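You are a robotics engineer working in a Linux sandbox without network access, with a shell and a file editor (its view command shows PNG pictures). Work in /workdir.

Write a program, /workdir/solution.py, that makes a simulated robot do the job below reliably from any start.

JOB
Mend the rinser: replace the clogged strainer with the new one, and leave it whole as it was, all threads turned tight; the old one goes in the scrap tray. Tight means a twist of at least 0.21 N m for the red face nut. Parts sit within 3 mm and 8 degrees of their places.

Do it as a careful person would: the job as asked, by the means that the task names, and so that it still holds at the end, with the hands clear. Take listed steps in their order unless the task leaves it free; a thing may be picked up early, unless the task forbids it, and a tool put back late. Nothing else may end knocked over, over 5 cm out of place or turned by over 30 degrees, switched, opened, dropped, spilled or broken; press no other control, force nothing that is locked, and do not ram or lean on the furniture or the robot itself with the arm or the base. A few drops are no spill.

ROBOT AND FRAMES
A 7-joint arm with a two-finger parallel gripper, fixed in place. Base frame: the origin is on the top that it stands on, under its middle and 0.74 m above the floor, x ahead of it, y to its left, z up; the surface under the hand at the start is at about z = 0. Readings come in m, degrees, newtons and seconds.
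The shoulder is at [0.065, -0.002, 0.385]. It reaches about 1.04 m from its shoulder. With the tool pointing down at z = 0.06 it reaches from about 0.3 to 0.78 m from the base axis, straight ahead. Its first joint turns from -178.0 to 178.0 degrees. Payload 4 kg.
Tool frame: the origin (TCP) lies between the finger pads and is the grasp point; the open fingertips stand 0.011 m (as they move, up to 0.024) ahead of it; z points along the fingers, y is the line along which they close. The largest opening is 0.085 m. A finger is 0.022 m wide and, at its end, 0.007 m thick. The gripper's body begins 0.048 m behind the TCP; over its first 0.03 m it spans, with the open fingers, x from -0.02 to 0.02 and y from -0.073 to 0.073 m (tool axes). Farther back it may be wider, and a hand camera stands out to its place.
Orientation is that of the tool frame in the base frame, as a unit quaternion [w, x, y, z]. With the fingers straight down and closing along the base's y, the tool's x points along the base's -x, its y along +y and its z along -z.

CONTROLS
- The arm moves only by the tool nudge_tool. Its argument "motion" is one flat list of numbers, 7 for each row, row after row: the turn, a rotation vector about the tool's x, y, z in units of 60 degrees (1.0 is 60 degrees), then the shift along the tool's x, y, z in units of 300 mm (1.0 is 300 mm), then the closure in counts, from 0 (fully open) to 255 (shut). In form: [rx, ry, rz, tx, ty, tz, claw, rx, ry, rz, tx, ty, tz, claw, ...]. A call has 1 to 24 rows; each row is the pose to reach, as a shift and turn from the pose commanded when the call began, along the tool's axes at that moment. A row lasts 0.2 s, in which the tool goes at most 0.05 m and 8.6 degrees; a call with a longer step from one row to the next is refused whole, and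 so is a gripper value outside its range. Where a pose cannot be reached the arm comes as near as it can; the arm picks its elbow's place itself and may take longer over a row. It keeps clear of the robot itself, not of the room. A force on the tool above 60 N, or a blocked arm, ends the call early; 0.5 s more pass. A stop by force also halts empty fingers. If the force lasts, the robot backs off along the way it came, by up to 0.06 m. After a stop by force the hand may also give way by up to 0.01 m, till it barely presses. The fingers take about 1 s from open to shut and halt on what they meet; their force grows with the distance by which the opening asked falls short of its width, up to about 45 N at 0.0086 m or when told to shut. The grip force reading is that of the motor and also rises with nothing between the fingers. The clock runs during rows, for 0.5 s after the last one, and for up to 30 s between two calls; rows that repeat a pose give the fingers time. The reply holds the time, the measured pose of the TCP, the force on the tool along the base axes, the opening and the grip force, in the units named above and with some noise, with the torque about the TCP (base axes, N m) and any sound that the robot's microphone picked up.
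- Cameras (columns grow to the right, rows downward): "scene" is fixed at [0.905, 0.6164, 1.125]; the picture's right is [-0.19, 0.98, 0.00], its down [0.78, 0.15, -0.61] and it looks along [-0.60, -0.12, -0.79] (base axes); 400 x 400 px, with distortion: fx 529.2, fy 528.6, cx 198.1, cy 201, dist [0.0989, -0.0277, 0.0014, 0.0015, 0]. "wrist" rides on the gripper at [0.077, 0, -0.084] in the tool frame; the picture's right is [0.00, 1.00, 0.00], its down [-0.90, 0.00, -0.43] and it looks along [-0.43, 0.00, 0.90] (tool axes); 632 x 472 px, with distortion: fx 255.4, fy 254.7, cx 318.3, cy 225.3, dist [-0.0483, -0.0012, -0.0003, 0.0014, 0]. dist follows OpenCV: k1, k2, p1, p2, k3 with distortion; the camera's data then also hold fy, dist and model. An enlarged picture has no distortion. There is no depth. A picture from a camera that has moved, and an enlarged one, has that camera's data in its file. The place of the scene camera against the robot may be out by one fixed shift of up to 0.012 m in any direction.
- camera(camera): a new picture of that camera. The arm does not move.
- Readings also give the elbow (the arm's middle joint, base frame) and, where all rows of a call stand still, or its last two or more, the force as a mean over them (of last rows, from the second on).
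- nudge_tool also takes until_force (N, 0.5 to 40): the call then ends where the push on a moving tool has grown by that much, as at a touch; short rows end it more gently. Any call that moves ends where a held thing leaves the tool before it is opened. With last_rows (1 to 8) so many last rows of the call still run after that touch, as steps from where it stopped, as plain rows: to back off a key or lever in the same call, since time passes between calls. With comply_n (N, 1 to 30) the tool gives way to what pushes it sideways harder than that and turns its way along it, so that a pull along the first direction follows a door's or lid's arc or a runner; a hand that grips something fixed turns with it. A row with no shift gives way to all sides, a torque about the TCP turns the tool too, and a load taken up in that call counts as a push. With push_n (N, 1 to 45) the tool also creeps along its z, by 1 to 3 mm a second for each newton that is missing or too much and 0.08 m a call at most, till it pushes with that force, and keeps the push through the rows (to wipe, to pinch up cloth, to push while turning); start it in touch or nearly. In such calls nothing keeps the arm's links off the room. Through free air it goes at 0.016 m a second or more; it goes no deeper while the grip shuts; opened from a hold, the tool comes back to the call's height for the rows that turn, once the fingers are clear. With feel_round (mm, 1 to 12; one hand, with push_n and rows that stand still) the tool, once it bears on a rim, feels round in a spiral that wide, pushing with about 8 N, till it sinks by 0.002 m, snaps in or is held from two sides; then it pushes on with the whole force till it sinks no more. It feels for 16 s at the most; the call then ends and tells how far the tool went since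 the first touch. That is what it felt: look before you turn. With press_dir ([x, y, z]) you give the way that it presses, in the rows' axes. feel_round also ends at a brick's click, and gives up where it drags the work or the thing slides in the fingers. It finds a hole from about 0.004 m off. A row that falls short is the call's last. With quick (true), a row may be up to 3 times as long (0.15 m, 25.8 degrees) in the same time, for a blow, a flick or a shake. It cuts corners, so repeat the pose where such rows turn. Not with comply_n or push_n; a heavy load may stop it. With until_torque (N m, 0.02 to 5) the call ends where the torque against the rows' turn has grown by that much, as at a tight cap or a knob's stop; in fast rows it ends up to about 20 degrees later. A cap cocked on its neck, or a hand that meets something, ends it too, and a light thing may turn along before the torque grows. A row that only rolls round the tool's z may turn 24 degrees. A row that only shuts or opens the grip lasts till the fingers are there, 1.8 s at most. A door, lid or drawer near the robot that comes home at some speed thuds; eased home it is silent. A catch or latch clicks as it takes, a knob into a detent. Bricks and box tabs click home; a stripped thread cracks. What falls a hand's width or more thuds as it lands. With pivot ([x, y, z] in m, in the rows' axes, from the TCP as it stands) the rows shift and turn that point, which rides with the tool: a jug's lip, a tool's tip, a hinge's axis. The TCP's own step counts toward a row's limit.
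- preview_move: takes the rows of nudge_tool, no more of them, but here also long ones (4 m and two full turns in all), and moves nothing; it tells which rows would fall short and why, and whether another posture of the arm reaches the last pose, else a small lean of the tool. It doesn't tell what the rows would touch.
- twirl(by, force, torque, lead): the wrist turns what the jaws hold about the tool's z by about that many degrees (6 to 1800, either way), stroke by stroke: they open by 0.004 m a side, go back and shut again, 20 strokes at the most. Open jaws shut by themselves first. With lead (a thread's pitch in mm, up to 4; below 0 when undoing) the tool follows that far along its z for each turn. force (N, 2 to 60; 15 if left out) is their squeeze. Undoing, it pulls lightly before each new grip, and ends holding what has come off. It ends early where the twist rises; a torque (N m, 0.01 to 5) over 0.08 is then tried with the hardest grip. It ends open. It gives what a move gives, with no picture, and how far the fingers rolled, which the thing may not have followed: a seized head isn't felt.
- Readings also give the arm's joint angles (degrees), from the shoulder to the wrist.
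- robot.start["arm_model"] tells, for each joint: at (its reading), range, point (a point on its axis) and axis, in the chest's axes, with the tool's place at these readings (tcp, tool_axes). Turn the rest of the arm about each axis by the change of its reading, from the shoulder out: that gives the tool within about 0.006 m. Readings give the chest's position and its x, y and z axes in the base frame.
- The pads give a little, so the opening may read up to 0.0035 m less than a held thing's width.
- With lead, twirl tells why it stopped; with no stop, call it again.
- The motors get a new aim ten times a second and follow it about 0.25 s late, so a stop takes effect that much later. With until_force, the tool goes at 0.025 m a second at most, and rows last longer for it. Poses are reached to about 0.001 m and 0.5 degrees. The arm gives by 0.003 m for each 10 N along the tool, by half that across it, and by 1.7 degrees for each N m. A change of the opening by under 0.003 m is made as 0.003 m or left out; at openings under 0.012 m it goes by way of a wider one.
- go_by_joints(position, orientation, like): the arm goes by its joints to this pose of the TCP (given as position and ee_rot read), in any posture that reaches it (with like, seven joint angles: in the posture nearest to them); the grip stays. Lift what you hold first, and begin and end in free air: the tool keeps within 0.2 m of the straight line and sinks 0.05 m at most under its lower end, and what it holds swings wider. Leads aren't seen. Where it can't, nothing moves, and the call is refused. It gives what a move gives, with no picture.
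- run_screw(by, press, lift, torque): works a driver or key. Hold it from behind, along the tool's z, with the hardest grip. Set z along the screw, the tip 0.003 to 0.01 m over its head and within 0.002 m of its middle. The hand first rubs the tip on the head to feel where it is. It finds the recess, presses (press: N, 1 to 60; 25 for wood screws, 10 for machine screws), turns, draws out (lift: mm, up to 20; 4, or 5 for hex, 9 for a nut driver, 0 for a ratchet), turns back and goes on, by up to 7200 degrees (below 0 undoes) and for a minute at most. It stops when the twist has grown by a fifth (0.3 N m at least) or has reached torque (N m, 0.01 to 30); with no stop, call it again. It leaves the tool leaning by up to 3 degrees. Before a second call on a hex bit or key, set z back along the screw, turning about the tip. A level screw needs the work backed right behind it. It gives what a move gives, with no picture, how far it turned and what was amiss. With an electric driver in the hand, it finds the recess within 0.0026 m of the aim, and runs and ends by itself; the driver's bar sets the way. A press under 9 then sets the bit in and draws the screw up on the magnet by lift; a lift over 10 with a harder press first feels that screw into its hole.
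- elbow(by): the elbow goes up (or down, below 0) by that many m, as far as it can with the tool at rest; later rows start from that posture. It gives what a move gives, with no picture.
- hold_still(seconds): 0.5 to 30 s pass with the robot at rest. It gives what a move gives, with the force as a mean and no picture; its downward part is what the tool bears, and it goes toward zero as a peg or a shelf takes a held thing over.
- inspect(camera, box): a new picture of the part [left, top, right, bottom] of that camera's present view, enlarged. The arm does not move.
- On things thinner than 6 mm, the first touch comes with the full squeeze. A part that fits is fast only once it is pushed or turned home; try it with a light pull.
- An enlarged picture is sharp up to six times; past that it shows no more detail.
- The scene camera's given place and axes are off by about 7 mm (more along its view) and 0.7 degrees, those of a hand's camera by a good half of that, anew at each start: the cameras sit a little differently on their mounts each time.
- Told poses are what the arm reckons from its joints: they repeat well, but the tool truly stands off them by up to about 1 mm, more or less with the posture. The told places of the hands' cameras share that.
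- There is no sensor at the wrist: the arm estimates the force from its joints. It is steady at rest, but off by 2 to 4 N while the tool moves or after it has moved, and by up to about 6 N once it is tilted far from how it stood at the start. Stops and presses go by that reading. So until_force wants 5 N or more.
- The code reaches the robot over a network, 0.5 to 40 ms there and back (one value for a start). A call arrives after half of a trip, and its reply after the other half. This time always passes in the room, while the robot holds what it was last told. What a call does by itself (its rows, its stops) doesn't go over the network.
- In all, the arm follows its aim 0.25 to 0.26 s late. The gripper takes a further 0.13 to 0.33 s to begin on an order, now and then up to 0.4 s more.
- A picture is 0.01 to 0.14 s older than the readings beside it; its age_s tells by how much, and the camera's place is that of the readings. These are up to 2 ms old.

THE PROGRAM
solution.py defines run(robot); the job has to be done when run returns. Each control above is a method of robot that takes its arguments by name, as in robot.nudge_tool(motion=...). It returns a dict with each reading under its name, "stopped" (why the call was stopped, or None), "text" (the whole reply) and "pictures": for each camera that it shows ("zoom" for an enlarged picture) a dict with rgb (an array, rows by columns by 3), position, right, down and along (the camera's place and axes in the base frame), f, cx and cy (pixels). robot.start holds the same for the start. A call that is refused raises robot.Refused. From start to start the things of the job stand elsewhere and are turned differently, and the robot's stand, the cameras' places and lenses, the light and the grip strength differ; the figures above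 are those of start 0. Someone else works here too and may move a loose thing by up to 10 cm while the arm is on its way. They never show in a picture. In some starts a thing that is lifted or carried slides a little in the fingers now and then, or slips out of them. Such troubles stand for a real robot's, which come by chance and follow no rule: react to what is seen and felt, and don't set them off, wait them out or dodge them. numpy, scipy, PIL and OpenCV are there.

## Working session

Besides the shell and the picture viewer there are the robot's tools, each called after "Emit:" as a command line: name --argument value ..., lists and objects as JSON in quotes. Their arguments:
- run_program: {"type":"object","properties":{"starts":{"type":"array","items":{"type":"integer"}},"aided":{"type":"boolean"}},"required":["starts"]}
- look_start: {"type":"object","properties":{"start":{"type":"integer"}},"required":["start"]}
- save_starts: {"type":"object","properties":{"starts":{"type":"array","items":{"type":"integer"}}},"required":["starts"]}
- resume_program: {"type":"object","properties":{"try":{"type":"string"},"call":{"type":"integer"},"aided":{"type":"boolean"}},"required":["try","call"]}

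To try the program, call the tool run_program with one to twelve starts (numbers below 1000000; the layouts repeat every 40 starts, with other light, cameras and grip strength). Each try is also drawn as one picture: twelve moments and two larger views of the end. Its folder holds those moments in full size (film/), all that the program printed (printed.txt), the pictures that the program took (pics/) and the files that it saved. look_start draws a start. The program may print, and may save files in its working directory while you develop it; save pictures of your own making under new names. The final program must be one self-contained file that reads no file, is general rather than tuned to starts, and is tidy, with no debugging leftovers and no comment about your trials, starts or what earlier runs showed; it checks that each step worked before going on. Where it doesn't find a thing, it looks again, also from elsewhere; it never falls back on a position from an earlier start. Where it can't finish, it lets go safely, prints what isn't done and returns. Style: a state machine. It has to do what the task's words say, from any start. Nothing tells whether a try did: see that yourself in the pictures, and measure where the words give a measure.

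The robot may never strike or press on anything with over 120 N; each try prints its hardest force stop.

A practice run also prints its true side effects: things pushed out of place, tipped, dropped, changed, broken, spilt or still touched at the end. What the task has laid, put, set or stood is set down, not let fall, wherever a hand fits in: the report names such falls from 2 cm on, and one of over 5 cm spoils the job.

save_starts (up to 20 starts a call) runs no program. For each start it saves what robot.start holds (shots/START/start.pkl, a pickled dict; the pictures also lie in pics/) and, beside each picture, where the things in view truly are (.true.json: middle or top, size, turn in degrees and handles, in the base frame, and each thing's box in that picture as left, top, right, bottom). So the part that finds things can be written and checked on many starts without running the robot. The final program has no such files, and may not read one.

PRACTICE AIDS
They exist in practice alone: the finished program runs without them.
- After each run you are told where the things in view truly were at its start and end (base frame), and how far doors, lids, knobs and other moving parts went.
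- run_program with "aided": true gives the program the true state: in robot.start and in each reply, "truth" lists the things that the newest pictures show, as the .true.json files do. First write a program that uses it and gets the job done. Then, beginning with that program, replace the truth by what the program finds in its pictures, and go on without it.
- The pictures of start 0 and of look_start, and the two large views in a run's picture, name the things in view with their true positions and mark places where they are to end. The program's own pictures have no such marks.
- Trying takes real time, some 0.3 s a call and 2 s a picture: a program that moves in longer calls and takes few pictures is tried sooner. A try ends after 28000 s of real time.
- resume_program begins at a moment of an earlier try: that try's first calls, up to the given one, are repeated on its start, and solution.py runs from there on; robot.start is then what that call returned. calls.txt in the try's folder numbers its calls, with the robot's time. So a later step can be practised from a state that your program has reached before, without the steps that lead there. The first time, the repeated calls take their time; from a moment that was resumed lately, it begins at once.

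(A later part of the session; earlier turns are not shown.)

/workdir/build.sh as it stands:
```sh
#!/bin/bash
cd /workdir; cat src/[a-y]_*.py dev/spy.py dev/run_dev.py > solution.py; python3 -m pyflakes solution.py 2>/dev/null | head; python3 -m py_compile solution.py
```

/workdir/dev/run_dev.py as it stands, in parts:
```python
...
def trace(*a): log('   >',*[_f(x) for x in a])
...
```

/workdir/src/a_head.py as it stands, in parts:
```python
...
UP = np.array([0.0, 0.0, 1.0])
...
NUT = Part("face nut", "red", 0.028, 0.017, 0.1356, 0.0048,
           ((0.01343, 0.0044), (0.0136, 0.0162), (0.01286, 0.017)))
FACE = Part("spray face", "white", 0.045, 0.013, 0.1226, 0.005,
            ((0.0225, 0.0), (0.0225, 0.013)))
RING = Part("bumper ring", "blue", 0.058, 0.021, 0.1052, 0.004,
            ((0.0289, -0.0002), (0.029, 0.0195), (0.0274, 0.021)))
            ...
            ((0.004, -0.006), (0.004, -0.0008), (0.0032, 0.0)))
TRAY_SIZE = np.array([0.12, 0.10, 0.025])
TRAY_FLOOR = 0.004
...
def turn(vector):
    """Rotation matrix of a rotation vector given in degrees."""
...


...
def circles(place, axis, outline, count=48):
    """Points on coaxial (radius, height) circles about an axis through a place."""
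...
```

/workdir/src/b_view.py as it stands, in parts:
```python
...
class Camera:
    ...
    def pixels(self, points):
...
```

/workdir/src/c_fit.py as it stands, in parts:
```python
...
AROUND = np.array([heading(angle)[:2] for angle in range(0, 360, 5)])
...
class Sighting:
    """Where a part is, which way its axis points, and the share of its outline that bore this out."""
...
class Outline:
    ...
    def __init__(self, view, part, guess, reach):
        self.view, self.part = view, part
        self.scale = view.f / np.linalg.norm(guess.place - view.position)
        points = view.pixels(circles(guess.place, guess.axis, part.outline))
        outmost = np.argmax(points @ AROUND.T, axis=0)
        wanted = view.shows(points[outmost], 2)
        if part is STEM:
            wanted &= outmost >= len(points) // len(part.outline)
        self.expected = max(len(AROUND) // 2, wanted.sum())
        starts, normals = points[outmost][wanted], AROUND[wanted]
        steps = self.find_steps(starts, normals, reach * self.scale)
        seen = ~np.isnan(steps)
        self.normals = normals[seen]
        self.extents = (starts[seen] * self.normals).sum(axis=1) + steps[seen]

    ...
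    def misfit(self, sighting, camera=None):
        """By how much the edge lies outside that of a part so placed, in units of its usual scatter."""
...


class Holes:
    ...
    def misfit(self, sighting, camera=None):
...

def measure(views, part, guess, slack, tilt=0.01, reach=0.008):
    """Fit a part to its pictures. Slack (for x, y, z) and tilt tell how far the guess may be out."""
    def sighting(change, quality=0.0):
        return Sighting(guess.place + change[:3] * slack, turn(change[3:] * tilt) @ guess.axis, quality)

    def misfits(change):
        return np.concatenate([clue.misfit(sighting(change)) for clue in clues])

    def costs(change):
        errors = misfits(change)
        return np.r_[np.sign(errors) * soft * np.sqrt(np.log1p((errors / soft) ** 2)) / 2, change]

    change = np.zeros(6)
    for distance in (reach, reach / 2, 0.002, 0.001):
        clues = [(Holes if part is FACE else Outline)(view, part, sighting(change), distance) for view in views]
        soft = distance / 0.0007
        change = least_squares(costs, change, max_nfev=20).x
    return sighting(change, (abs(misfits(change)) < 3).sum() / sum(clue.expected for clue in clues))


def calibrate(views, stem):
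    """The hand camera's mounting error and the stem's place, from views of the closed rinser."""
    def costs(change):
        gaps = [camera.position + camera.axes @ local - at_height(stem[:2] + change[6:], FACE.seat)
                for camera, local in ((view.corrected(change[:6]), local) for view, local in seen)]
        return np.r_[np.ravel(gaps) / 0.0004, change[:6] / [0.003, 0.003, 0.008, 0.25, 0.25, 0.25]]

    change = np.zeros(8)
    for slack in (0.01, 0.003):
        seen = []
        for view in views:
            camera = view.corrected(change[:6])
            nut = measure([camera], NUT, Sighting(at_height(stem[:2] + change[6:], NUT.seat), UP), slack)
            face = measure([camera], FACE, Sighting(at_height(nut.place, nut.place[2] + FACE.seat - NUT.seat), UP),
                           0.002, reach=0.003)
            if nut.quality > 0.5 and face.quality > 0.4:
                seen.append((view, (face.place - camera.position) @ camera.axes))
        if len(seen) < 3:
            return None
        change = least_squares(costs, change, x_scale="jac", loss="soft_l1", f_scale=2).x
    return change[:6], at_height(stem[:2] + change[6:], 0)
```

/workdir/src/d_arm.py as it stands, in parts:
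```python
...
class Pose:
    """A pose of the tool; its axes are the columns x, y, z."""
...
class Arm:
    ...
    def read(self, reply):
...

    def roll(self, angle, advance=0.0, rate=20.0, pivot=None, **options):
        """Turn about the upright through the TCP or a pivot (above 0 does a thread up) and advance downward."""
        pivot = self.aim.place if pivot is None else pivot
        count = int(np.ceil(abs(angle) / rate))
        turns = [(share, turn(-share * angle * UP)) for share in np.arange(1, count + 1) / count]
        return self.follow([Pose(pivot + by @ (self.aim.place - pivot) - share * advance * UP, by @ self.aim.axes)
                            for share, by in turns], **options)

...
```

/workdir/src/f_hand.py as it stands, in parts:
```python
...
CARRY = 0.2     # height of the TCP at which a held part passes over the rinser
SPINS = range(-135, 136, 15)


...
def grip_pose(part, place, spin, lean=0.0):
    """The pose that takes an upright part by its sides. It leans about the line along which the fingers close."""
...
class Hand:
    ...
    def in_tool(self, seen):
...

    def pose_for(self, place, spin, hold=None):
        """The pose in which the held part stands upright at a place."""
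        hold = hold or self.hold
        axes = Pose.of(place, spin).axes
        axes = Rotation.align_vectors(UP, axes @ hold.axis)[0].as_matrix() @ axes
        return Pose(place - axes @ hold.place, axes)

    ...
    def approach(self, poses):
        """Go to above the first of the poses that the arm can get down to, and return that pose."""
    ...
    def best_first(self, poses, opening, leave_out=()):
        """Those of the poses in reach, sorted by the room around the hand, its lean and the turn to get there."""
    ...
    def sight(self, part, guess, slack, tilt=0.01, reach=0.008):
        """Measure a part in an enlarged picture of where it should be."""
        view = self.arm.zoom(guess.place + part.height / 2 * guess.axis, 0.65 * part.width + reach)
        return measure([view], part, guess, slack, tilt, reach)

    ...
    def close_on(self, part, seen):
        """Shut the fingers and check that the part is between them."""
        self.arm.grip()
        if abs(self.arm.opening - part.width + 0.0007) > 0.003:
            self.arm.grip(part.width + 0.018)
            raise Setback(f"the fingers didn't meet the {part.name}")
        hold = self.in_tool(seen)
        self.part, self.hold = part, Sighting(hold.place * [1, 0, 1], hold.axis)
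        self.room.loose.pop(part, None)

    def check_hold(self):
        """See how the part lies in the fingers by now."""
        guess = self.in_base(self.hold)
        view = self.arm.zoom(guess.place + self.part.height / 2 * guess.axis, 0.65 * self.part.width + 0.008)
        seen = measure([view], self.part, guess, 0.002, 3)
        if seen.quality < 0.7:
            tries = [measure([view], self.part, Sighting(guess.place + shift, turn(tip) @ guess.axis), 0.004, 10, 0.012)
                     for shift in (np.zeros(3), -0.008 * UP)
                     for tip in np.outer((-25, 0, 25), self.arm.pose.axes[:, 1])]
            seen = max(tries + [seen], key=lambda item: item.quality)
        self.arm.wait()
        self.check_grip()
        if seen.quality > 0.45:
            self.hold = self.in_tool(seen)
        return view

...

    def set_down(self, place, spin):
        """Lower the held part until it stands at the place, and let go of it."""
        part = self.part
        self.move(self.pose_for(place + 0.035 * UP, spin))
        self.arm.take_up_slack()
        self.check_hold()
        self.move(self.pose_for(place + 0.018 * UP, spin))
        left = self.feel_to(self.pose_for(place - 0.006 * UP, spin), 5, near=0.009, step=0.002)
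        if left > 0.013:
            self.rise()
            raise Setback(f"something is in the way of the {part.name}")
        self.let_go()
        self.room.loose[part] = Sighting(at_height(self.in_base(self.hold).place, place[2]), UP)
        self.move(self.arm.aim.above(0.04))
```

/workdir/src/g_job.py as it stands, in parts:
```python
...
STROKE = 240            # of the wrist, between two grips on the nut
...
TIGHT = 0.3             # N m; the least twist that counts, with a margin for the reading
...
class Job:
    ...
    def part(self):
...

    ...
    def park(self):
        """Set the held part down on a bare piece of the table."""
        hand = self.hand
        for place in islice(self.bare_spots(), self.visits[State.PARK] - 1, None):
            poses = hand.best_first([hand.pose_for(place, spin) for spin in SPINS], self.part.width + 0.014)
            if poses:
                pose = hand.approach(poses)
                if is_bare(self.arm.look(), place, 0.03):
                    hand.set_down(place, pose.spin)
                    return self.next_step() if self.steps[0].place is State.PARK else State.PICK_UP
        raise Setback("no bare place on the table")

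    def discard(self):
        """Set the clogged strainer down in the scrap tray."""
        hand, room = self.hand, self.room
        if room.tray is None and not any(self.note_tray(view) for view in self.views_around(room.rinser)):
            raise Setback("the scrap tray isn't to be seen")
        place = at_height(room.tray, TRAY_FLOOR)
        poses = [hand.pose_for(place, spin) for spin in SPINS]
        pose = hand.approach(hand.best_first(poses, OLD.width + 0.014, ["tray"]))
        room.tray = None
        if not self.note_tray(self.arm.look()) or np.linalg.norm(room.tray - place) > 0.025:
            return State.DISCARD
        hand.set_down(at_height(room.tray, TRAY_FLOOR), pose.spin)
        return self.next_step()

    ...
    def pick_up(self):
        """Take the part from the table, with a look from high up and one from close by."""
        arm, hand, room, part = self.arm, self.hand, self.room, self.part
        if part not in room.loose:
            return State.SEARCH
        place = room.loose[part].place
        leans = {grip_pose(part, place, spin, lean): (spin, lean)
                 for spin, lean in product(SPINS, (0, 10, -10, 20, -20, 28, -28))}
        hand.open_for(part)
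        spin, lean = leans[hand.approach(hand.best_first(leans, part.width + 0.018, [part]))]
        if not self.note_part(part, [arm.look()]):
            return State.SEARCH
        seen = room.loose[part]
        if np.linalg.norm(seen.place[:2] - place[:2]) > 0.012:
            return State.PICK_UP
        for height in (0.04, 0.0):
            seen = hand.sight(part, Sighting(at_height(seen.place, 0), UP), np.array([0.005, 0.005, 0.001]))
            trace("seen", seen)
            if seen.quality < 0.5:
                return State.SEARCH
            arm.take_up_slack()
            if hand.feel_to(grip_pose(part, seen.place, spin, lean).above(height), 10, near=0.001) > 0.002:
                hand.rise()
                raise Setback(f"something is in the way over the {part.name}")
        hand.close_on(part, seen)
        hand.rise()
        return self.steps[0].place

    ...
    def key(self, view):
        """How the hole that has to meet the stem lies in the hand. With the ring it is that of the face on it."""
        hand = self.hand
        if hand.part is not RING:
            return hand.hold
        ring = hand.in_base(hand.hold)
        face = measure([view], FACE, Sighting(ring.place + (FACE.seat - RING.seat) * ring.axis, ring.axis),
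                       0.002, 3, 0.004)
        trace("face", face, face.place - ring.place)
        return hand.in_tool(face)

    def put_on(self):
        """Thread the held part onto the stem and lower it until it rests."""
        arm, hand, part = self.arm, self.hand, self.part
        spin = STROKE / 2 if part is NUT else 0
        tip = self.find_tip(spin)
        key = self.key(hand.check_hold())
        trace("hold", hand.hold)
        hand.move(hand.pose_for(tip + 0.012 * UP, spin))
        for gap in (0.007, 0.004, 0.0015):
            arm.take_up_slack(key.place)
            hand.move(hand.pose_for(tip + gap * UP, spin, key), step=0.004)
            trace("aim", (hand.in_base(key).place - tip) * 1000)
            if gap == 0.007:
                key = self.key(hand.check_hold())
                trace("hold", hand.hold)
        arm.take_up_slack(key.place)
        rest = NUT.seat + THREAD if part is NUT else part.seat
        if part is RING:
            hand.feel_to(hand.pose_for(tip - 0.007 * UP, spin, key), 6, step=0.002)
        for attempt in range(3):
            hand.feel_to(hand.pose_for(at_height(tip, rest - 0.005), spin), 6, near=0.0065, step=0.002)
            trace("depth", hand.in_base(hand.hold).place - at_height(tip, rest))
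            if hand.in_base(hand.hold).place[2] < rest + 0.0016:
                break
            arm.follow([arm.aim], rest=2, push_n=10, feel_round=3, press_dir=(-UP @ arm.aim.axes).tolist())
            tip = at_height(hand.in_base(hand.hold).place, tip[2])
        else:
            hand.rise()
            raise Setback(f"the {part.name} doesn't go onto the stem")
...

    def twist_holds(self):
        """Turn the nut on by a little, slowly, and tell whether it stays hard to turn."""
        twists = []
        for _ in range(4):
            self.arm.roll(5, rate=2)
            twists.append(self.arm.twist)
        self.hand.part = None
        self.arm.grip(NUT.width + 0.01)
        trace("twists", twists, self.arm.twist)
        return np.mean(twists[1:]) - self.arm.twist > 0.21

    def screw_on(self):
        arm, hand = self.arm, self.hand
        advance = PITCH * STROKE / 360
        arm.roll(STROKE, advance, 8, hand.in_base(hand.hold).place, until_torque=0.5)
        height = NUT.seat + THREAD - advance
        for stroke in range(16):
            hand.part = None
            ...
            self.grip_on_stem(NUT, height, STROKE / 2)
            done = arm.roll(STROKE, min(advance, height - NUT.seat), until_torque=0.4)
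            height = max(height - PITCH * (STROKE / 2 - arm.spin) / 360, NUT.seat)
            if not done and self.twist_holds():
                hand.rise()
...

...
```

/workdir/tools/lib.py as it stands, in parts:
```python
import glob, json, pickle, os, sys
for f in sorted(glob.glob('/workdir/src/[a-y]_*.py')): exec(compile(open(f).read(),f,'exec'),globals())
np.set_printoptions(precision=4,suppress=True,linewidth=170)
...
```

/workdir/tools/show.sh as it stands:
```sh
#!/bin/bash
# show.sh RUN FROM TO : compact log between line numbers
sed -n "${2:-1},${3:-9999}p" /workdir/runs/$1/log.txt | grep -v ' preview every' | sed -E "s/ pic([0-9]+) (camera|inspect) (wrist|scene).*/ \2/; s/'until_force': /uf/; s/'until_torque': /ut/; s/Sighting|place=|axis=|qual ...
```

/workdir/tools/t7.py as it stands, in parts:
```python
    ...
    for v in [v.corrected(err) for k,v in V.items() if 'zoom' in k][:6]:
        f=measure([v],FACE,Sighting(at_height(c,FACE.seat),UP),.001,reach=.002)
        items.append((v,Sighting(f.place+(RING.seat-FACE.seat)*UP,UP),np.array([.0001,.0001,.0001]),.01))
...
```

Emit:
run_program --starts '[0,18,2,5]' --aided true

```text
start 0: the program ran to its end; ended at 421 s after 258 calls; force stops 0; side effects: none; picture: runs/018_start0/film.png
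truly, at the start (base frame, m): new strainer middle [0.27, 0.727, 0.007], turned 36.0 degrees; blue bumper ring middle [0.254, 0.594, 0.116], turned 45.0 degrees; white spray face middle [0.254, 0.594, 0.129], turned 45.0 degrees; red face nut middle [0.254, 0.594, 0.144], turned 45.0 degrees; scrap tray top [0.064, 0.389, 0.004], turned 45.0 degrees; scrap tray middle [0.064, 0.389, 0.013], turned 45.0 degrees
truly, at the end (base frame, m): blue bumper ring middle [0.254, 0.594, 0.115], turned 44.0 degrees; white spray face middle [0.254, 0.594, 0.129], turned 44.0 degrees; red face nut middle [0.254, 0.594, 0.144], turned -102.0 degrees; clogged strainer middle [0.061, 0.389, 0.011], turned 63.0 degrees; scrap tray top [0.064, 0.389, 0.004], turned 45.0 degrees; leaflet middle [0.06, 0.714, 0.133], turned 47.0 degrees; scrap tray middle [0.064, 0.389, 0.013], turned 45.0 degrees
the rinser is mended

start 18: the program ran to its end; ended at 437 s after 260 calls; force stops 0; side effects: none; picture: runs/018_start18/film.png
truly, at the start (base frame, m): new strainer middle [0.844, 0.284, 0.007], turned 73.0 degrees; blue bumper ring middle [0.65, 0.29, 0.116], turned 0.0 degrees; white spray face middle [0.65, 0.29, 0.129], turned 0.0 degrees; red face nut middle [0.65, 0.29, 0.144], turned 0.0 degrees; scrap tray top [0.37, 0.28, 0.004], turned 0.0 degrees; scrap tray middle [0.37, 0.28, 0.013], turned 0.0 degrees
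truly, at the end (base frame, m): blue bumper ring middle [0.65, 0.289, 0.115], turned 0.0 degrees; white spray face middle [0.65, 0.29, 0.129], turned 0.0 degrees; red face nut middle [0.65, 0.29, 0.144], turned -148.0 degrees; clogged strainer middle [0.371, 0.28, 0.011], turned 16.0 degrees; scrap tray top [0.37, 0.28, 0.004], turned 0.0 degrees; leaflet middle [0.667, 0.478, 0.133], turned -10.0 degrees; scrap tray middle [0.37, 0.28, 0.013], turned 0.0 degrees
the rinser is mended

start 2: the program ran to its end; ended at 191 s after 115 calls; force stops 0; side effects: clogged strainer is still touched; picture: runs/018_start2/film.png
truly, at the start (base frame, m): new strainer middle [0.007, -0.457, 0.007], turned -23.0 degrees; blue bumper ring middle [0.113, -0.523, 0.116], turned 135.0 degrees; white spray face middle [0.113, -0.523, 0.129], turned 135.0 degrees; red face nut middle [0.113, -0.523, 0.144], turned 135.0 degrees; scrap tray top [0.318, -0.714, 0.004], turned 135.0 degrees
truly, at the end (base frame, m): new strainer middle [0.007, -0.457, 0.007], turned -23.0 degrees; blue bumper ring middle [0.196, -0.423, 0.011], turned -108.0 degrees; white spray face middle [0.196, -0.422, 0.025], turned -108.0 degrees; red face nut middle [0.099, -0.394, 0.009], turned 36.0 degrees; clogged strainer middle [0.113, -0.523, 0.181], turned 135.0 degrees; scrap tray top [0.318, -0.714, 0.004], turned 135.0 degrees; leaflet middle [0.029, -0.7, 0.133], turned 141.0 degrees; scrap tray middle [0.318, -0.714, 0.013], turned 135.0 degrees
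discard: no way there for the arm
discard: no way there for the arm
discard: no way there for the arm
discard: no way there for the arm
discard: no way there for the arm
discard: no way there for the arm
discard: no way there for the arm
discard: no way there for the arm
discard: no way there for the arm
discard: no way there for the arm
not done: put the clogged strainer in the scrap tray; fit the new strainer; fit the bumper ring with the spray face; screw the face nut on tight

start 5: the program ran to its end; ended at 456 s after 279 calls; force stops 0; side effects: none; picture: runs/018_start5/film.png
truly, at the start (base frame, m): new strainer middle [0.183, 0.705, 0.007], turned 158.0 degrees; blue bumper ring middle [0.219, 0.629, 0.116], turned 45.0 degrees; white spray face middle [0.219, 0.629, 0.129], turned 45.0 degrees; red face nut middle [0.219, 0.629, 0.144], turned 45.0 degrees; scrap tray top [0.028, 0.424, 0.004], turned 45.0 degrees; scrap tray middle [0.028, 0.424, 0.013], turned 45.0 degrees; leaflet middle [0.077, 0.797, 0.133], turned 47.0 degrees
truly, at the end (base frame, m): blue bumper ring middle [0.219, 0.63, 0.115], turned 43.0 degrees; white spray face middle [0.219, 0.63, 0.129], turned 44.0 degrees; red face nut middle [0.219, 0.629, 0.144], turned 166.0 degrees; clogged strainer middle [0.027, 0.425, 0.011], turned 63.0 degrees; scrap tray top [0.028, 0.424, 0.004], turned 45.0 degrees; leaflet middle [0.077, 0.797, 0.133], turned 47.0 degrees; scrap tray middle [0.028, 0.424, 0.013], turned 45.0 degrees
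pick_up: the fingers didn't meet the bumper ring
pick_up: the fingers didn't meet the bumper ring
the rinser is mended
```

```bash
cd /workdir; for s in 0 18 5; do echo == $s; sed -n '/PICK_UP new/,$p' runs/018_start$s/log.txt | grep '   [>!]\|feel_round' | sed -E 's/ +/ /g; s/\[ /[/g; s/^ > //; s/.press_dir.*t=/ t=/' | cut -c1-120 | awk '{printf "%s; ", $0} END{print ""}'; done
```

```text
== 0
PICK_UP new strainer; seen <[269.3 726.6 -0.1] [0. 0.] q1.00>; seen <[269.7 726.3 -0.2] [0. 0.] q1.00>; PUT_ON new strainer; tip <[253.4 593.3 146.5] [0. 0.] q1.00> [-0.0006 -0.0003 -0. ]; hold <[-1.8 -0.7 27. ] [10. -0.1]v q0.89>; aim [0.1674 0.2489 7.227 ]; hold <[-1.8 -0.6 27.1] [10.7 0. ]v q0.83>; aim [-0.1386 -0.2027 3.794 ]; aim [-0.5386 0.1973 1.394 ]; depth [-0.0002 0.0004 -0.0002]; rests <[253.3 593.8 105.6] [0.4 0.2] q0.78>; PICK_UP bumper ring; seen <[137.7 534.2 0.2] [0. 0.] q1.00>; seen <[138.4 534.3 0.2] [0. 0.] q0.78>; PUT_ON bumper ring; tip <[253.6 593.6 146.5] [-0. -0.] q1.00> [-0.0004 -0.0001 0. ]; face <[239. 549.2 177.4] [0.3 -0.3] q1.00> [-0.0001 -0.0004 0.0181]; hold <[-2.2 -0.4 22.8] [-0.1 -1. ]v q0.62>; aim [-0.2932 0.6179 6.8978]; face <[253.5 594.8 153. ] [0.1 0. ] q1.00> [-0.0001 -0.0003 0.018 ]; hold <[-1.7 -0.7 23.5] [0.8 0.5]v q0.60>; aim [0.1392 -0.1549 3.6448]; aim [0.1392 0.1451 1.4448]; depth [0. -0.0001 -0.0006]; rests <[253.8 593.1 123. ] [0.2 -0.1] q1.00>; PICK_UP face nut; seen <[213.1 469.5 0.1] [0. -0.] q0.94>; seen <[213.3 469.7 0.4] [-0. -0.] q0.93>; PUT_ON face nut; tip <[254.2 593.6 146.5] [0. -0.] q1.00> [0.0002 -0. 0. ]; hold <[-0.4 -0.4 29. ] [0. 1.3]v q0.83>; aim [-0.1278 0.4824 6.8782]; hold <[0.2 -0.2 29.1] [-0.4 0.1]v q0.71>; aim [0.8664 -0.4705 3.5545]; aim [-0.8336 0.4295 1.0545]; depth [-0.0003 0. -0.0001]; SCREW_ON face nut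; twists [(0.40051374635373244), (0.5474230698793395), (0.6391703286764098), (0.6465256011966402)] 0.01843151387741823; CHECK ; nut <[253.6 593.7 135.8] [-0. 0.] q0.93>;  ! the rinser is mended; 
== 18
PICK_UP new strainer; seen <[844.6 284. 0.4] [-0. -0.] q1.00>; seen <[844.6 283.9 0.3] [-0. -0.] q1.00>; PUT_ON new strainer; tip <[649.6 289.9 146.5] [-0. -0.] q1.00> [-0.0002 0. -0. ]; hold <[-5.3 -0.7 29.6] [26.5 -0. ]v q0.88>; aim [0.0548 0.5506 7.1932]; hold <[-5.4 -0.6 29.9] [26.7 0.4]v q0.88>; aim [0.4847 0.2542 4.347 ]; aim [0.0847 -0.0458 1.747 ]; depth [0. 0.0007 -0.0002]; rests <[649.4 289.7 105.1] [-0.2 0.2] q1.00>; PICK_UP bumper ring; seen <[606.5 166.3 -0.5] [0. 0.] q1.00>; seen <[607.4 166.6 -0.3] [0. 0.] q0.78>; PUT_ON bumper ring; tip <[649.7 289.9 146.5] [-0. 0.] q1.00> [-0.0001 0. 0. ]; face <[609. 271.1 176.8] [0. 0.2] q1.00> [0.0001 0.0001 0.0178]; hold <[-0.3 -0.6 22.8] [-0.5 -0.1]v q0.67>; aim [-0.7942 -0.1002 6.871 ]; face <[648.9 289.9 153.3] [0.4 0.2] q1.00> [0.0003 0.0002 0.0179]; hold <[-0.3 -0.6 23.2] [0.8 -0.8]v q0.62>; aim [0.5773 -0.5307 4.7411]; aim [-0.3227 0.4693 1.7411]; depth [-0.0001 -0.0003 -0.0008]; rests <[649.8 289.9 122.5] [-0.3 0.2] q1.00>; PICK_UP face nut; seen <[533.2 233.2 -0.4] [-0. -0.] q0.92>; seen <[533.5 232.6 -0.2] [-0. -0.] q0.94>; PUT_ON face nut; tip <[649.9 290. 146.5] [0. 0.] q1.00> [0.0001 0.0001 0. ]; hold <[-1. -0.3 28.4] [-0. 0.]v q0.82>; aim [-0.7961 0.3695 7.0396]; hold <[-1.2 -0.5 28.3] [0.6 -0.2]v q0.81>; aim [0.0855 -0.199 3.5702]; aim [-0.1145 -0.299 1.2702]; depth [0.0004 0.0004 0.0029]; #201 nudge3 {'push_n': 10, 'feel_round': 3,  t=315.6 [0.6494 0.2904 0.1695] sp=115 ln=[0. -0.] F=[1.5, -0.2, 6.9] Tz=0.0; depth [-0.0002 0.0001 -0.0026]; SCREW_ON face nut; twists [(0.5483080913329635), (0.721577091014458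), (0.5893836922280198), (0.48639321690630166)] 0.03830546497143852; CHECK ; nut <[649.9 289.9 135.8] [-0. 0.] q0.86>;  ! the rinser is mended; 
== 5
PICK_UP new strainer; seen <[183.1 705.2 -0.2] [0. 0.] q1.00>; seen <[183.4 705.5 -0.4] [0. 0.] q1.00>; PUT_ON new strainer; tip <[219.7 629.4 146.5] [0. -0.] q1.00> [-0. 0. -0.]; hold <[-3.2 0.7 31.8] [9.7 -1.2]v q0.85>; aim [-0.1958 0.4343 6.8071]; hold <[-3.7 0.8 32.2] [10.4 -1.4]v q0.79>; aim [0.4361 0.5557 4.439 ]; aim [0.2361 0.1557 0.939 ]; depth [0.0004 0.0006 -0.0005]; rests <[220.4 630.3 104.7] [0.4 0.2] q0.76>; PICK_UP bumper ring; seen <[286.7 518.6 -0.4] [-0. -0.] q1.00>; seen <[285.9 518.3 -0.5] [-0. -0.] q0.78>;  ! pick_up: the fingers didn't meet the bumper ring; PICK_UP bumper ring; seen <[286.7 519.2 -0.7] [-0. -0.] q1.00>; seen <[286.3 518.8 -0.4] [-0. -0.] q0.78>;  ! pick_up: the fingers didn't meet the bumper ring; PICK_UP bumper ring; seen <[286.8 519.5 -0.6] [-0. -0.] q1.00>; seen <[286.4 518.9 -0.6] [-0. -0.] q0.78>; PUT_ON bumper ring; tip <[219.9 629.6 146.5] [-0. 0.] q1.00> [0.0002 0.0002 -0. ]; face <[209.9 586. 176.5] [-0. -0.3] q1.00> [0.0003 -0.0001 0.0177]; hold <[-0.6 0.1 23.7] [0.3 3.2]v q0.62>; aim [0.6139 0.5191 6.8446]; face <[220.6 630.2 153.5] [-0.2 -0. ] q1.00> [0.0003 0.0001 0.0178]; hold <[-0.7 0.3 24. ] [0.4 2.8]v q0.57>; aim [-0.6874 0.3238 3.9817]; aim [0.6126 0.3238 1.3817]; depth [-0.0005 0.0001 -0.0001]; rests <[220.1 629.6 122.4] [0.1 -0.1] q1.00>; PICK_UP face nut; seen <[188.8 503.8 0. ] [0. 0.] q0.99>; seen <[188.1 503.3 -0.7] [0. 0.] q0.97>; PUT_ON face nut; tip <[219.5 629.8 146.5] [0. -0.] q1.00> [-0.0002 0.0005 -0. ]; hold <[-1.7 0.2 27.9] [-0.1 -0.4]v q0.82>; aim [-0.3792 -0.4342 6.4601]; hold <[-1.3 0.2 27.8] [-0.5 -1.6]v q0.82>; aim [0.1184 0.256 3.1483]; aim [-0.1344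 0.2188 1.8507]; depth [-0.0002 -0.0004 0. ]; SCREW_ON face nut; twists [(0.6583481950618099), (0.7291182311875866), (0.787880923387569), (0.4903664370474557)] 0.23445099601275043; CHECK ; nut <[219.8 629.4 135.5] [0. -0.] q0.88>;  ! the rinser is mended; 
```

```bash
cd /workdir && n=$(grep -n "didn't meet" runs/018_start5/log.txt | head -1 | cut -d: -f1); tools/show.sh 018_start5 $((n-9)) $((n+1)) 140; grep -h 'op=0.05[3-9]\|op=0.06' runs/018_start5/log.txt | grep -o 'op=[0-9.]*' | uniq -c | tr '\n' ' '; echo; n=$(grep -n "SCREW_ON" runs/018_start18/log.txt | head -1 | cut -d: -f1); tools/show.sh 018_start18 $((n-8)) $((n+12)) 250 | sed 's/the force on the tool changed.*//' | cut -c1-190; echo ...; tools/show.sh 018_start18 | tail -19 | cut -c1-150
```

```text
#154 inspect
 > seen <[286.7 518.6 -0.4] [-0. -0.] q1.00>
#155 nudge24 {uf10} t=243.9 [0.2857 0.5177 0.0821] sp=-105 F=[-1.4, 1.9, 1.8] Tz=0.3 op=0.0759 j3=-3 
#156 nudge4 {uf10} t=245.2 [0.2865 0.5179 0.0625] sp=-105 F=[1.1, 1.3, 2.7] Tz=0.17 op=0.0759 j3=-2 
#157 inspect
 > seen <[285.9 518.3 -0.5] [-0. -0.] q0.78>
#158 nudge8 {uf10} t=247.4 [0.2864 0.518 0.0232] sp=-105 F=[0.2, 1.9, 1.2] Tz=0.18 op=0.0759 j3=-3 
#159 nudge1 t=249.4 [0.286 0.5184 0.0238] sp=-105 F=[2.5, 2.1, 3.3] Tz=0.18 op=0.0536 j3=-3 
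#160 nudge1 t=250.8 [0.2859 0.5179 0.0229] sp=-105 F=[0.9, 0.7, 1.3] Tz=0.24 op=0.0764 j3=-3 
 ! pick_up: the fingers didn't meet the bumper ring
 > PICK_UP bumper ring
      8 op=0.0573       1 op=0.0536       1 op=0.0531      12 op=0.0573 
 > aim [ 0.0855 -0.199 3.5702]
#199 nudge1 t=297.0 [0.6494 0.2906 0.1761] sp=120 ln=[0.4 0.5] F=[2.0, -0.7, -0.5] Tz=0.14 op=0.0275 j3=-50 
 > aim [-0.1145 -0.299 1.2702]
#200 nudge5 {uf6} t=298.3 [0.6499 0.2913 0.1746] sp=120 ln=[0.4 0.5] F=[0.7, -0.8, 1.0] Tz=0.12 op=0.0275 j3=-50 STOP in row 4: 
 > depth [0.0004 0.0004 0.0029]
#201 nudge3 {'push_n': 10, 'feel_round': 3, 'press_dir': [-0.010730236065193435, -0.0009280204164491619, 0.9999419987239719]} t=315.6 [0.6494 0.2904 0.1695] sp=115 F=[1.5, -0.2, 6.9] Tz=0.09
#202 nudge2 {uf6} t=316.5 [0.6494 0.2903 0.1691] sp=119 ln=[0.3 0.5] F=[1.8, -0.7, 10.8] Tz=-0.3 op=0.0273 j3=-47 
 > depth [-0.0002 0.0001 -0.0026]
 > SCREW_ON face nut
#203 nudge24 {ut0.5} t=321.8 [0.65 0.2894 0.1678] sp=-71 ln=[-0.1 -0.7] F=[2.0, 0.3, 8.4] Tz=0.07 op=0.0273 j3=-11 
#204 nudge6 {ut0.5} t=323.5 [0.6496 0.2893 0.1676] sp=-119 F=[2.5, 0.5, 9.7] Tz=0.19 op=0.0273 j3=-1 
#205 nudge1 t=325.1 [0.6496 0.2893 0.1675] sp=-119 F=[0.9, 0.6, 1.0] Tz=0.16 op=0.038 j3=-1 
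#206 nudge12 t=329.5 [0.6464 0.2875 0.1641] sp=121 ln=[-0.1 0.9] F=[1.1, 0.4, -0.2] Tz=0.07 op=0.038 j3=-60 
#207 nudge1 t=330.2 [0.6487 0.2898 0.1712] sp=120 ln=[-0.2 0.5] F=[1.0, 0.7, -0.5] Tz=0.02 op=0.038 j3=-60 
#208 nudge1 t=331.7 [0.6498 0.2902 0.1712] sp=120 F=[1.7, 3.2, 1.4] Tz=0.02 op=0.0273 j3=-60 
#209 nudge12 {ut0.4} t=335.7 [0.6502 0.2894 0.1703] sp=-120 F=[1.8, -1.0, -0.6] Tz=-0.01 op=0.0273 j3=53 
#210 nudge7 {uf7} t=337.0 [0.6502 0.2895 0.1704] sp=-119 F=[0.3, -0.9, -0.6] Tz=-0.01 op=0.0273 j3=53 STOP in row 4: 
#211 nudge1 t=337.7 [0.6502 0.2895 0.1703] sp=-120 F=[1.9, -1.4, 0.8] Tz=0.01 op=0.0273 j3=53 
#212 nudge1 t=339.0 [0.649 0.2898 0.1693] sp=-120 ln=[0. 0.5] F=[1.4, 0.5, 0.1] Tz=-0.02 op=0.038 j3=53 
#213 nudge12 t=343.1 [0.649 0.2904 0.1704] sp=120 ln=[0.2 0.5] F=[0.3, 1.5, 0.3] Tz=0.13 op=0.038 j3=-55 
#214 nudge1 t=343.8 [0.6493 0.29 0.1702] sp=120 ln=[0.2 0.7] F=[0.7, 0.6, -1.3] Tz=0.17 op=0.038 j3=-54 
...
#245 nudge1 t=413.5 [0.6497 0.2902 0.1658] sp=120 ln=[0. 0.5] F=[-0.4, -0.8, 0.2] Tz=0.11 op=0.0267 j3=-52 
#246 nudge12 {ut0.4} t=417.7 [0.6499 0.2895 0.1649] sp=-120 F=[1.2, -3.5, 0.6] Tz=0.2 op=0.0267 j3=53 
#247 nudge1 t=418.8 [0.6495 0.2905 0.1642] sp=-120 ln=[0.3 0.6] F=[1.9, 1.0, 0.9] Tz=0.15 op=0.038 j3=53 
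#248 nudge12 t=422.8 [0.6498 0.2897 0.1643] sp=120 F=[1.5, 0.7, -1.2] Tz=0.18 op=0.038 j3=-52 
#249 nudge1 t=423.5 [0.6498 0.29 0.1643] sp=120 F=[0.7, 0.6, -1.0] Tz=0.16 op=0.038 j3=-51 
#250 nudge1 t=425.0 [0.6499 0.29 0.1645] sp=120 F=[1.6, 0.9, -0.2] Tz=0.18 op=0.0267 j3=-51 
#251 nudge12 {ut0.4} t=426.3 [0.6501 0.2901 0.1643] sp=88 ln=[0.4 0.6] F=[0.8, 0.1, 1.0] Tz=-0.25 op=0.0273 j3=-31 STOP in row 3: the torque grew by t
#252 nudge3 t=427.4 [0.65 0.2902 0.1643] sp=85 ln=[0.5 0.6] F=[1.4, 1.0, -1.3] Tz=0.55 op=0.0273 j3=-31 
#253 nudge3 t=428.5 [0.6499 0.2907 0.1643] sp=80 ln=[0.3 0.5] F=[1.2, -1.6, -1.3] Tz=0.72 op=0.0273 j3=-30 
#254 nudge3 t=429.6 [0.6499 0.2906 0.1642] sp=75 ln=[0.5 0.5] F=[0.6, -0.9, -0.4] Tz=0.59 op=0.0275 j3=-29 
#255 nudge3 t=430.7 [0.6499 0.2907 0.1641] sp=69 ln=[0.7 0.3] F=[2.1, 1.3, 0.8] Tz=0.49 op=0.0281 j3=-28 
#256 nudge1 t=431.8 [0.6505 0.2896 0.1648] sp=69 ln=[0.6 0.3] F=[0.4, 0.5, 0.8] Tz=0.04 op=0.0377 j3=-27 
 > twists [(0.5483080913329635), (0.721577091014458), (0.5893836922280198), (0.48639321690630166)] 0.03830546497143852
#257 nudge2 t=432.8 [0.65 0.2902 0.2001] sp=69 ln=[0.6 0.4] F=[0.9, -0.6, 0.0] Tz=-0.03 op=0.0377 j3=-28 
 > CHECK 
#259 nudge12 t=436.6 [0.6231 0.2764 0.2498] sp=1 F=[0.5, 0.8, -0.4] Tz=0.08 op=0.0853 j3=-14 
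#260 inspect
 > nut <[649.9 289.9 135.8] [-0. 0.] q0.86>
 ! the rinser is mended
```

```bash
cd /workdir && python3 - <<'E'
def sub(p,*pairs):
    p='/workdir/src/'+p; s=open(p).read()
    for a,b in pairs:
        assert a in s,(p,a)
        s=s.replace(a,b,1)
    open(p,'w').write(s)
sub('c_fit.py',
('''        self.expected = max''','''        if part is RING:
            face = view.pixels(circles(guess.place + RIDE * guess.axis, guess.axis, FACE.outline))
            wanted &= (face @ AROUND.T).max(axis=0) < (points @ AROUND.T).max(axis=0) - 0.0015 * self.scale
        self.expected = max'''),
('''def measure(views, part, guess, slack, tilt=0.01, reach=0.008):
    """Fit a part to its pictures. Slack (for x, y, z) and tilt tell how far the guess may be out."""''',
'''def measure(view, part, guess, slack, tilt=0.01, reach=0.008, axes=np.eye(3)):
    """Fit a part to its picture. Slack and tilt tell how far the guess may be out along and about the axes.

    The search for the part's marks begins within reach of where the guess puts them.
    """'''),
('''guess.place + change[:3] * slack, turn(change[3:] * tilt) @ guess.axis, quality)''','''guess.place + axes @ (change[:3] * slack), turn(axes @ (change[3:] * tilt)) @ guess.axis,
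                        quality)'''),
('''    def misfits(change):
        return np.concatenate([clue.misfit(sighting(change)) for clue in clues])

''',''),
('errors = misfits(change)','errors = marks.misfit(sighting(change))'),
('clues = [(Holes if part is FACE else Outline)(view, part, sighting(change), distance) for view in views]','marks = (Holes if part is FACE else Outline)(view, part, sighting(change), distance)'),
('(abs(misfits(change)) < 3).sum() / sum(clue.expected for clue in clues))','(abs(marks.misfit(sighting(change))) < 3).sum() / marks.expected)'),
('measure([camera], NUT','measure(camera, NUT'),('measure([camera], FACE','measure(camera, FACE'))
sub('a_head.py',('TRAY_SIZE =','RIDE = FACE.seat - RING.seat    # the face\'s foot over the ring\'s, when it lies on the ring\nTRAY_SIZE ='))
sub('d_arm.py',('rate=20.0','rate=15.0'))
sub('f_hand.py',
('''    def pose_for(self, place, spin, hold=None):
        """The pose in which the held part stands upright at a place."""''','''    def pose_for(self, place, spin, lean=0.0, hold=None):
        """The pose in which the held part stands at a place: upright, or on its edge if it is to lean."""'''),
('''        return Pose(place - axes @ hold.place, axes)''','''        axes = turn(lean * axes[:, 1]) @ axes
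        return Pose(place + self.part.width / 2 * abs(np.sin(np.radians(lean))) * UP - axes @ hold.place, axes)'''),
('return measure([view], part, guess, slack, tilt, reach)','return measure(view, part, guess, slack, tilt, reach)'),
('if abs(self.arm.opening - part.width + 0.0007) > 0.003:','if not 0.85 * part.width < self.arm.opening < part.width + 0.003:'),
('''        seen = measure([view], self.part, guess, 0.002, 3)''','''        axes = self.arm.pose.axes
        seen = measure(view, self.part, guess, (0.002, 0.0007, 0.002), (0.4, 3, 0.4), axes=axes)'''),
('''            tries = [measure([view], self.part, Sighting(guess.place + shift, turn(tip) @ guess.axis), 0.004, 10, 0.012)
                     for shift in (np.zeros(3), -0.008 * UP)
                     for tip in np.outer((-25, 0, 25), self.arm.pose.axes[:, 1])]''','''            tries = [measure(view, self.part, Sighting(guess.place - drop * UP, turn(tip * axes[:, 1]) @ guess.axis),
                             (0.004, 0.001, 0.004), (2, 10, 2), 0.012, axes)
                     for drop, tip in product((0, 0.008), (-25, 0, 25))]'''),
('''        if seen.quality > 0.45:''','''        trace("hold", self.in_tool(seen))
        if seen.quality > 0.45:'''),
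('def set_down(self, place, spin):','def set_down(self, place, spin, lean):'),
('place + 0.035 * UP, spin)','place + 0.035 * UP, spin, lean)'),('place + 0.018 * UP, spin)','place + 0.018 * UP, spin, lean)'),('place - 0.006 * UP, spin)','place - 0.006 * UP, spin, lean)'),
('SPINS = range(-135, 136, 15)','SPINS = range(-135, 136, 15)\nLEANS = (0, 10, -10, 20, -20, 28, -28)'))
sub('g_job.py',
('hand.set_down(place, pose.spin)','hand.set_down(place, poses[pose], 0)'),
('''            poses = hand.best_first([hand.pose_for(place, spin) for spin in SPINS], self.part.width + 0.014)
            if poses:
                pose = hand.approach(poses)
''','''            poses = {hand.pose_for(place, spin): spin for spin in SPINS}
            if hand.best_first(poses, self.part.width + 0.014):
                pose = hand.approach(hand.best_first(poses, self.part.width + 0.014))
'''),
('poses = [hand.pose_for(place, spin) for spin in SPINS]','poses = {hand.pose_for(place, *how): how for how in product(SPINS, LEANS)}'),
('TRAY_FLOOR), pose.spin)','TRAY_FLOOR), *poses[pose])'),
('''        leans = {grip_pose(part, place, spin, lean): (spin, lean)
                 for spin, lean in product(SPINS, (0, 10, -10, 20, -20, 28, -28))}''','''        leans = {grip_pose(part, place, *how): how for how in product(SPINS, LEANS)}'''),
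('measure([view], FACE, Sighting(ring.place + (FACE.seat - RING.seat) * ring.axis, ring.axis),\n                       0.002, 3, 0.004)','measure(view, FACE, Sighting(ring.place + RIDE * ring.axis, ring.axis), 0.002, 3, 0.004)'),
('        trace("hold", hand.hold)\n',''),('                trace("hold", hand.hold)\n',''),
('tip + gap * UP, spin, key)','tip + gap * UP, spin, hold=key)'),('tip - 0.007 * UP, spin, key)','tip - 0.007 * UP, spin, hold=key)'),
('''    def twist_holds(self):''','''    def twist_holds(self, idle):'''),
('''        for _ in range(4):
            self.arm.roll(5, rate=2)
            twists.append(self.arm.twist)
''','''        while len(twists) < 6 and (len(twists) < 2 or min(twists[-2:]) < idle + TIGHT + 0.05):
            self.arm.roll(4, rate=2)
            twists.append(self.arm.twist)
'''),
('np.mean(twists[1:]) - self.arm.twist > 0.21','np.mean(twists[-2:]) - self.arm.twist > TIGHT'),
('''            done = arm.roll(STROKE, min''','''            idle = arm.twist
            done = arm.roll(STROKE, min'''),('self.twist_holds():','self.twist_holds(idle):'),
('trace("twists", twists, self.arm.twist)','trace("twists", np.round(twists, 2), round(idle, 2), round(self.arm.twist, 2))'))
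E
./build.sh; sed -i 's/measure(\[v\]/measure(v/g' tools/*.py
```

```text
(no output)
```

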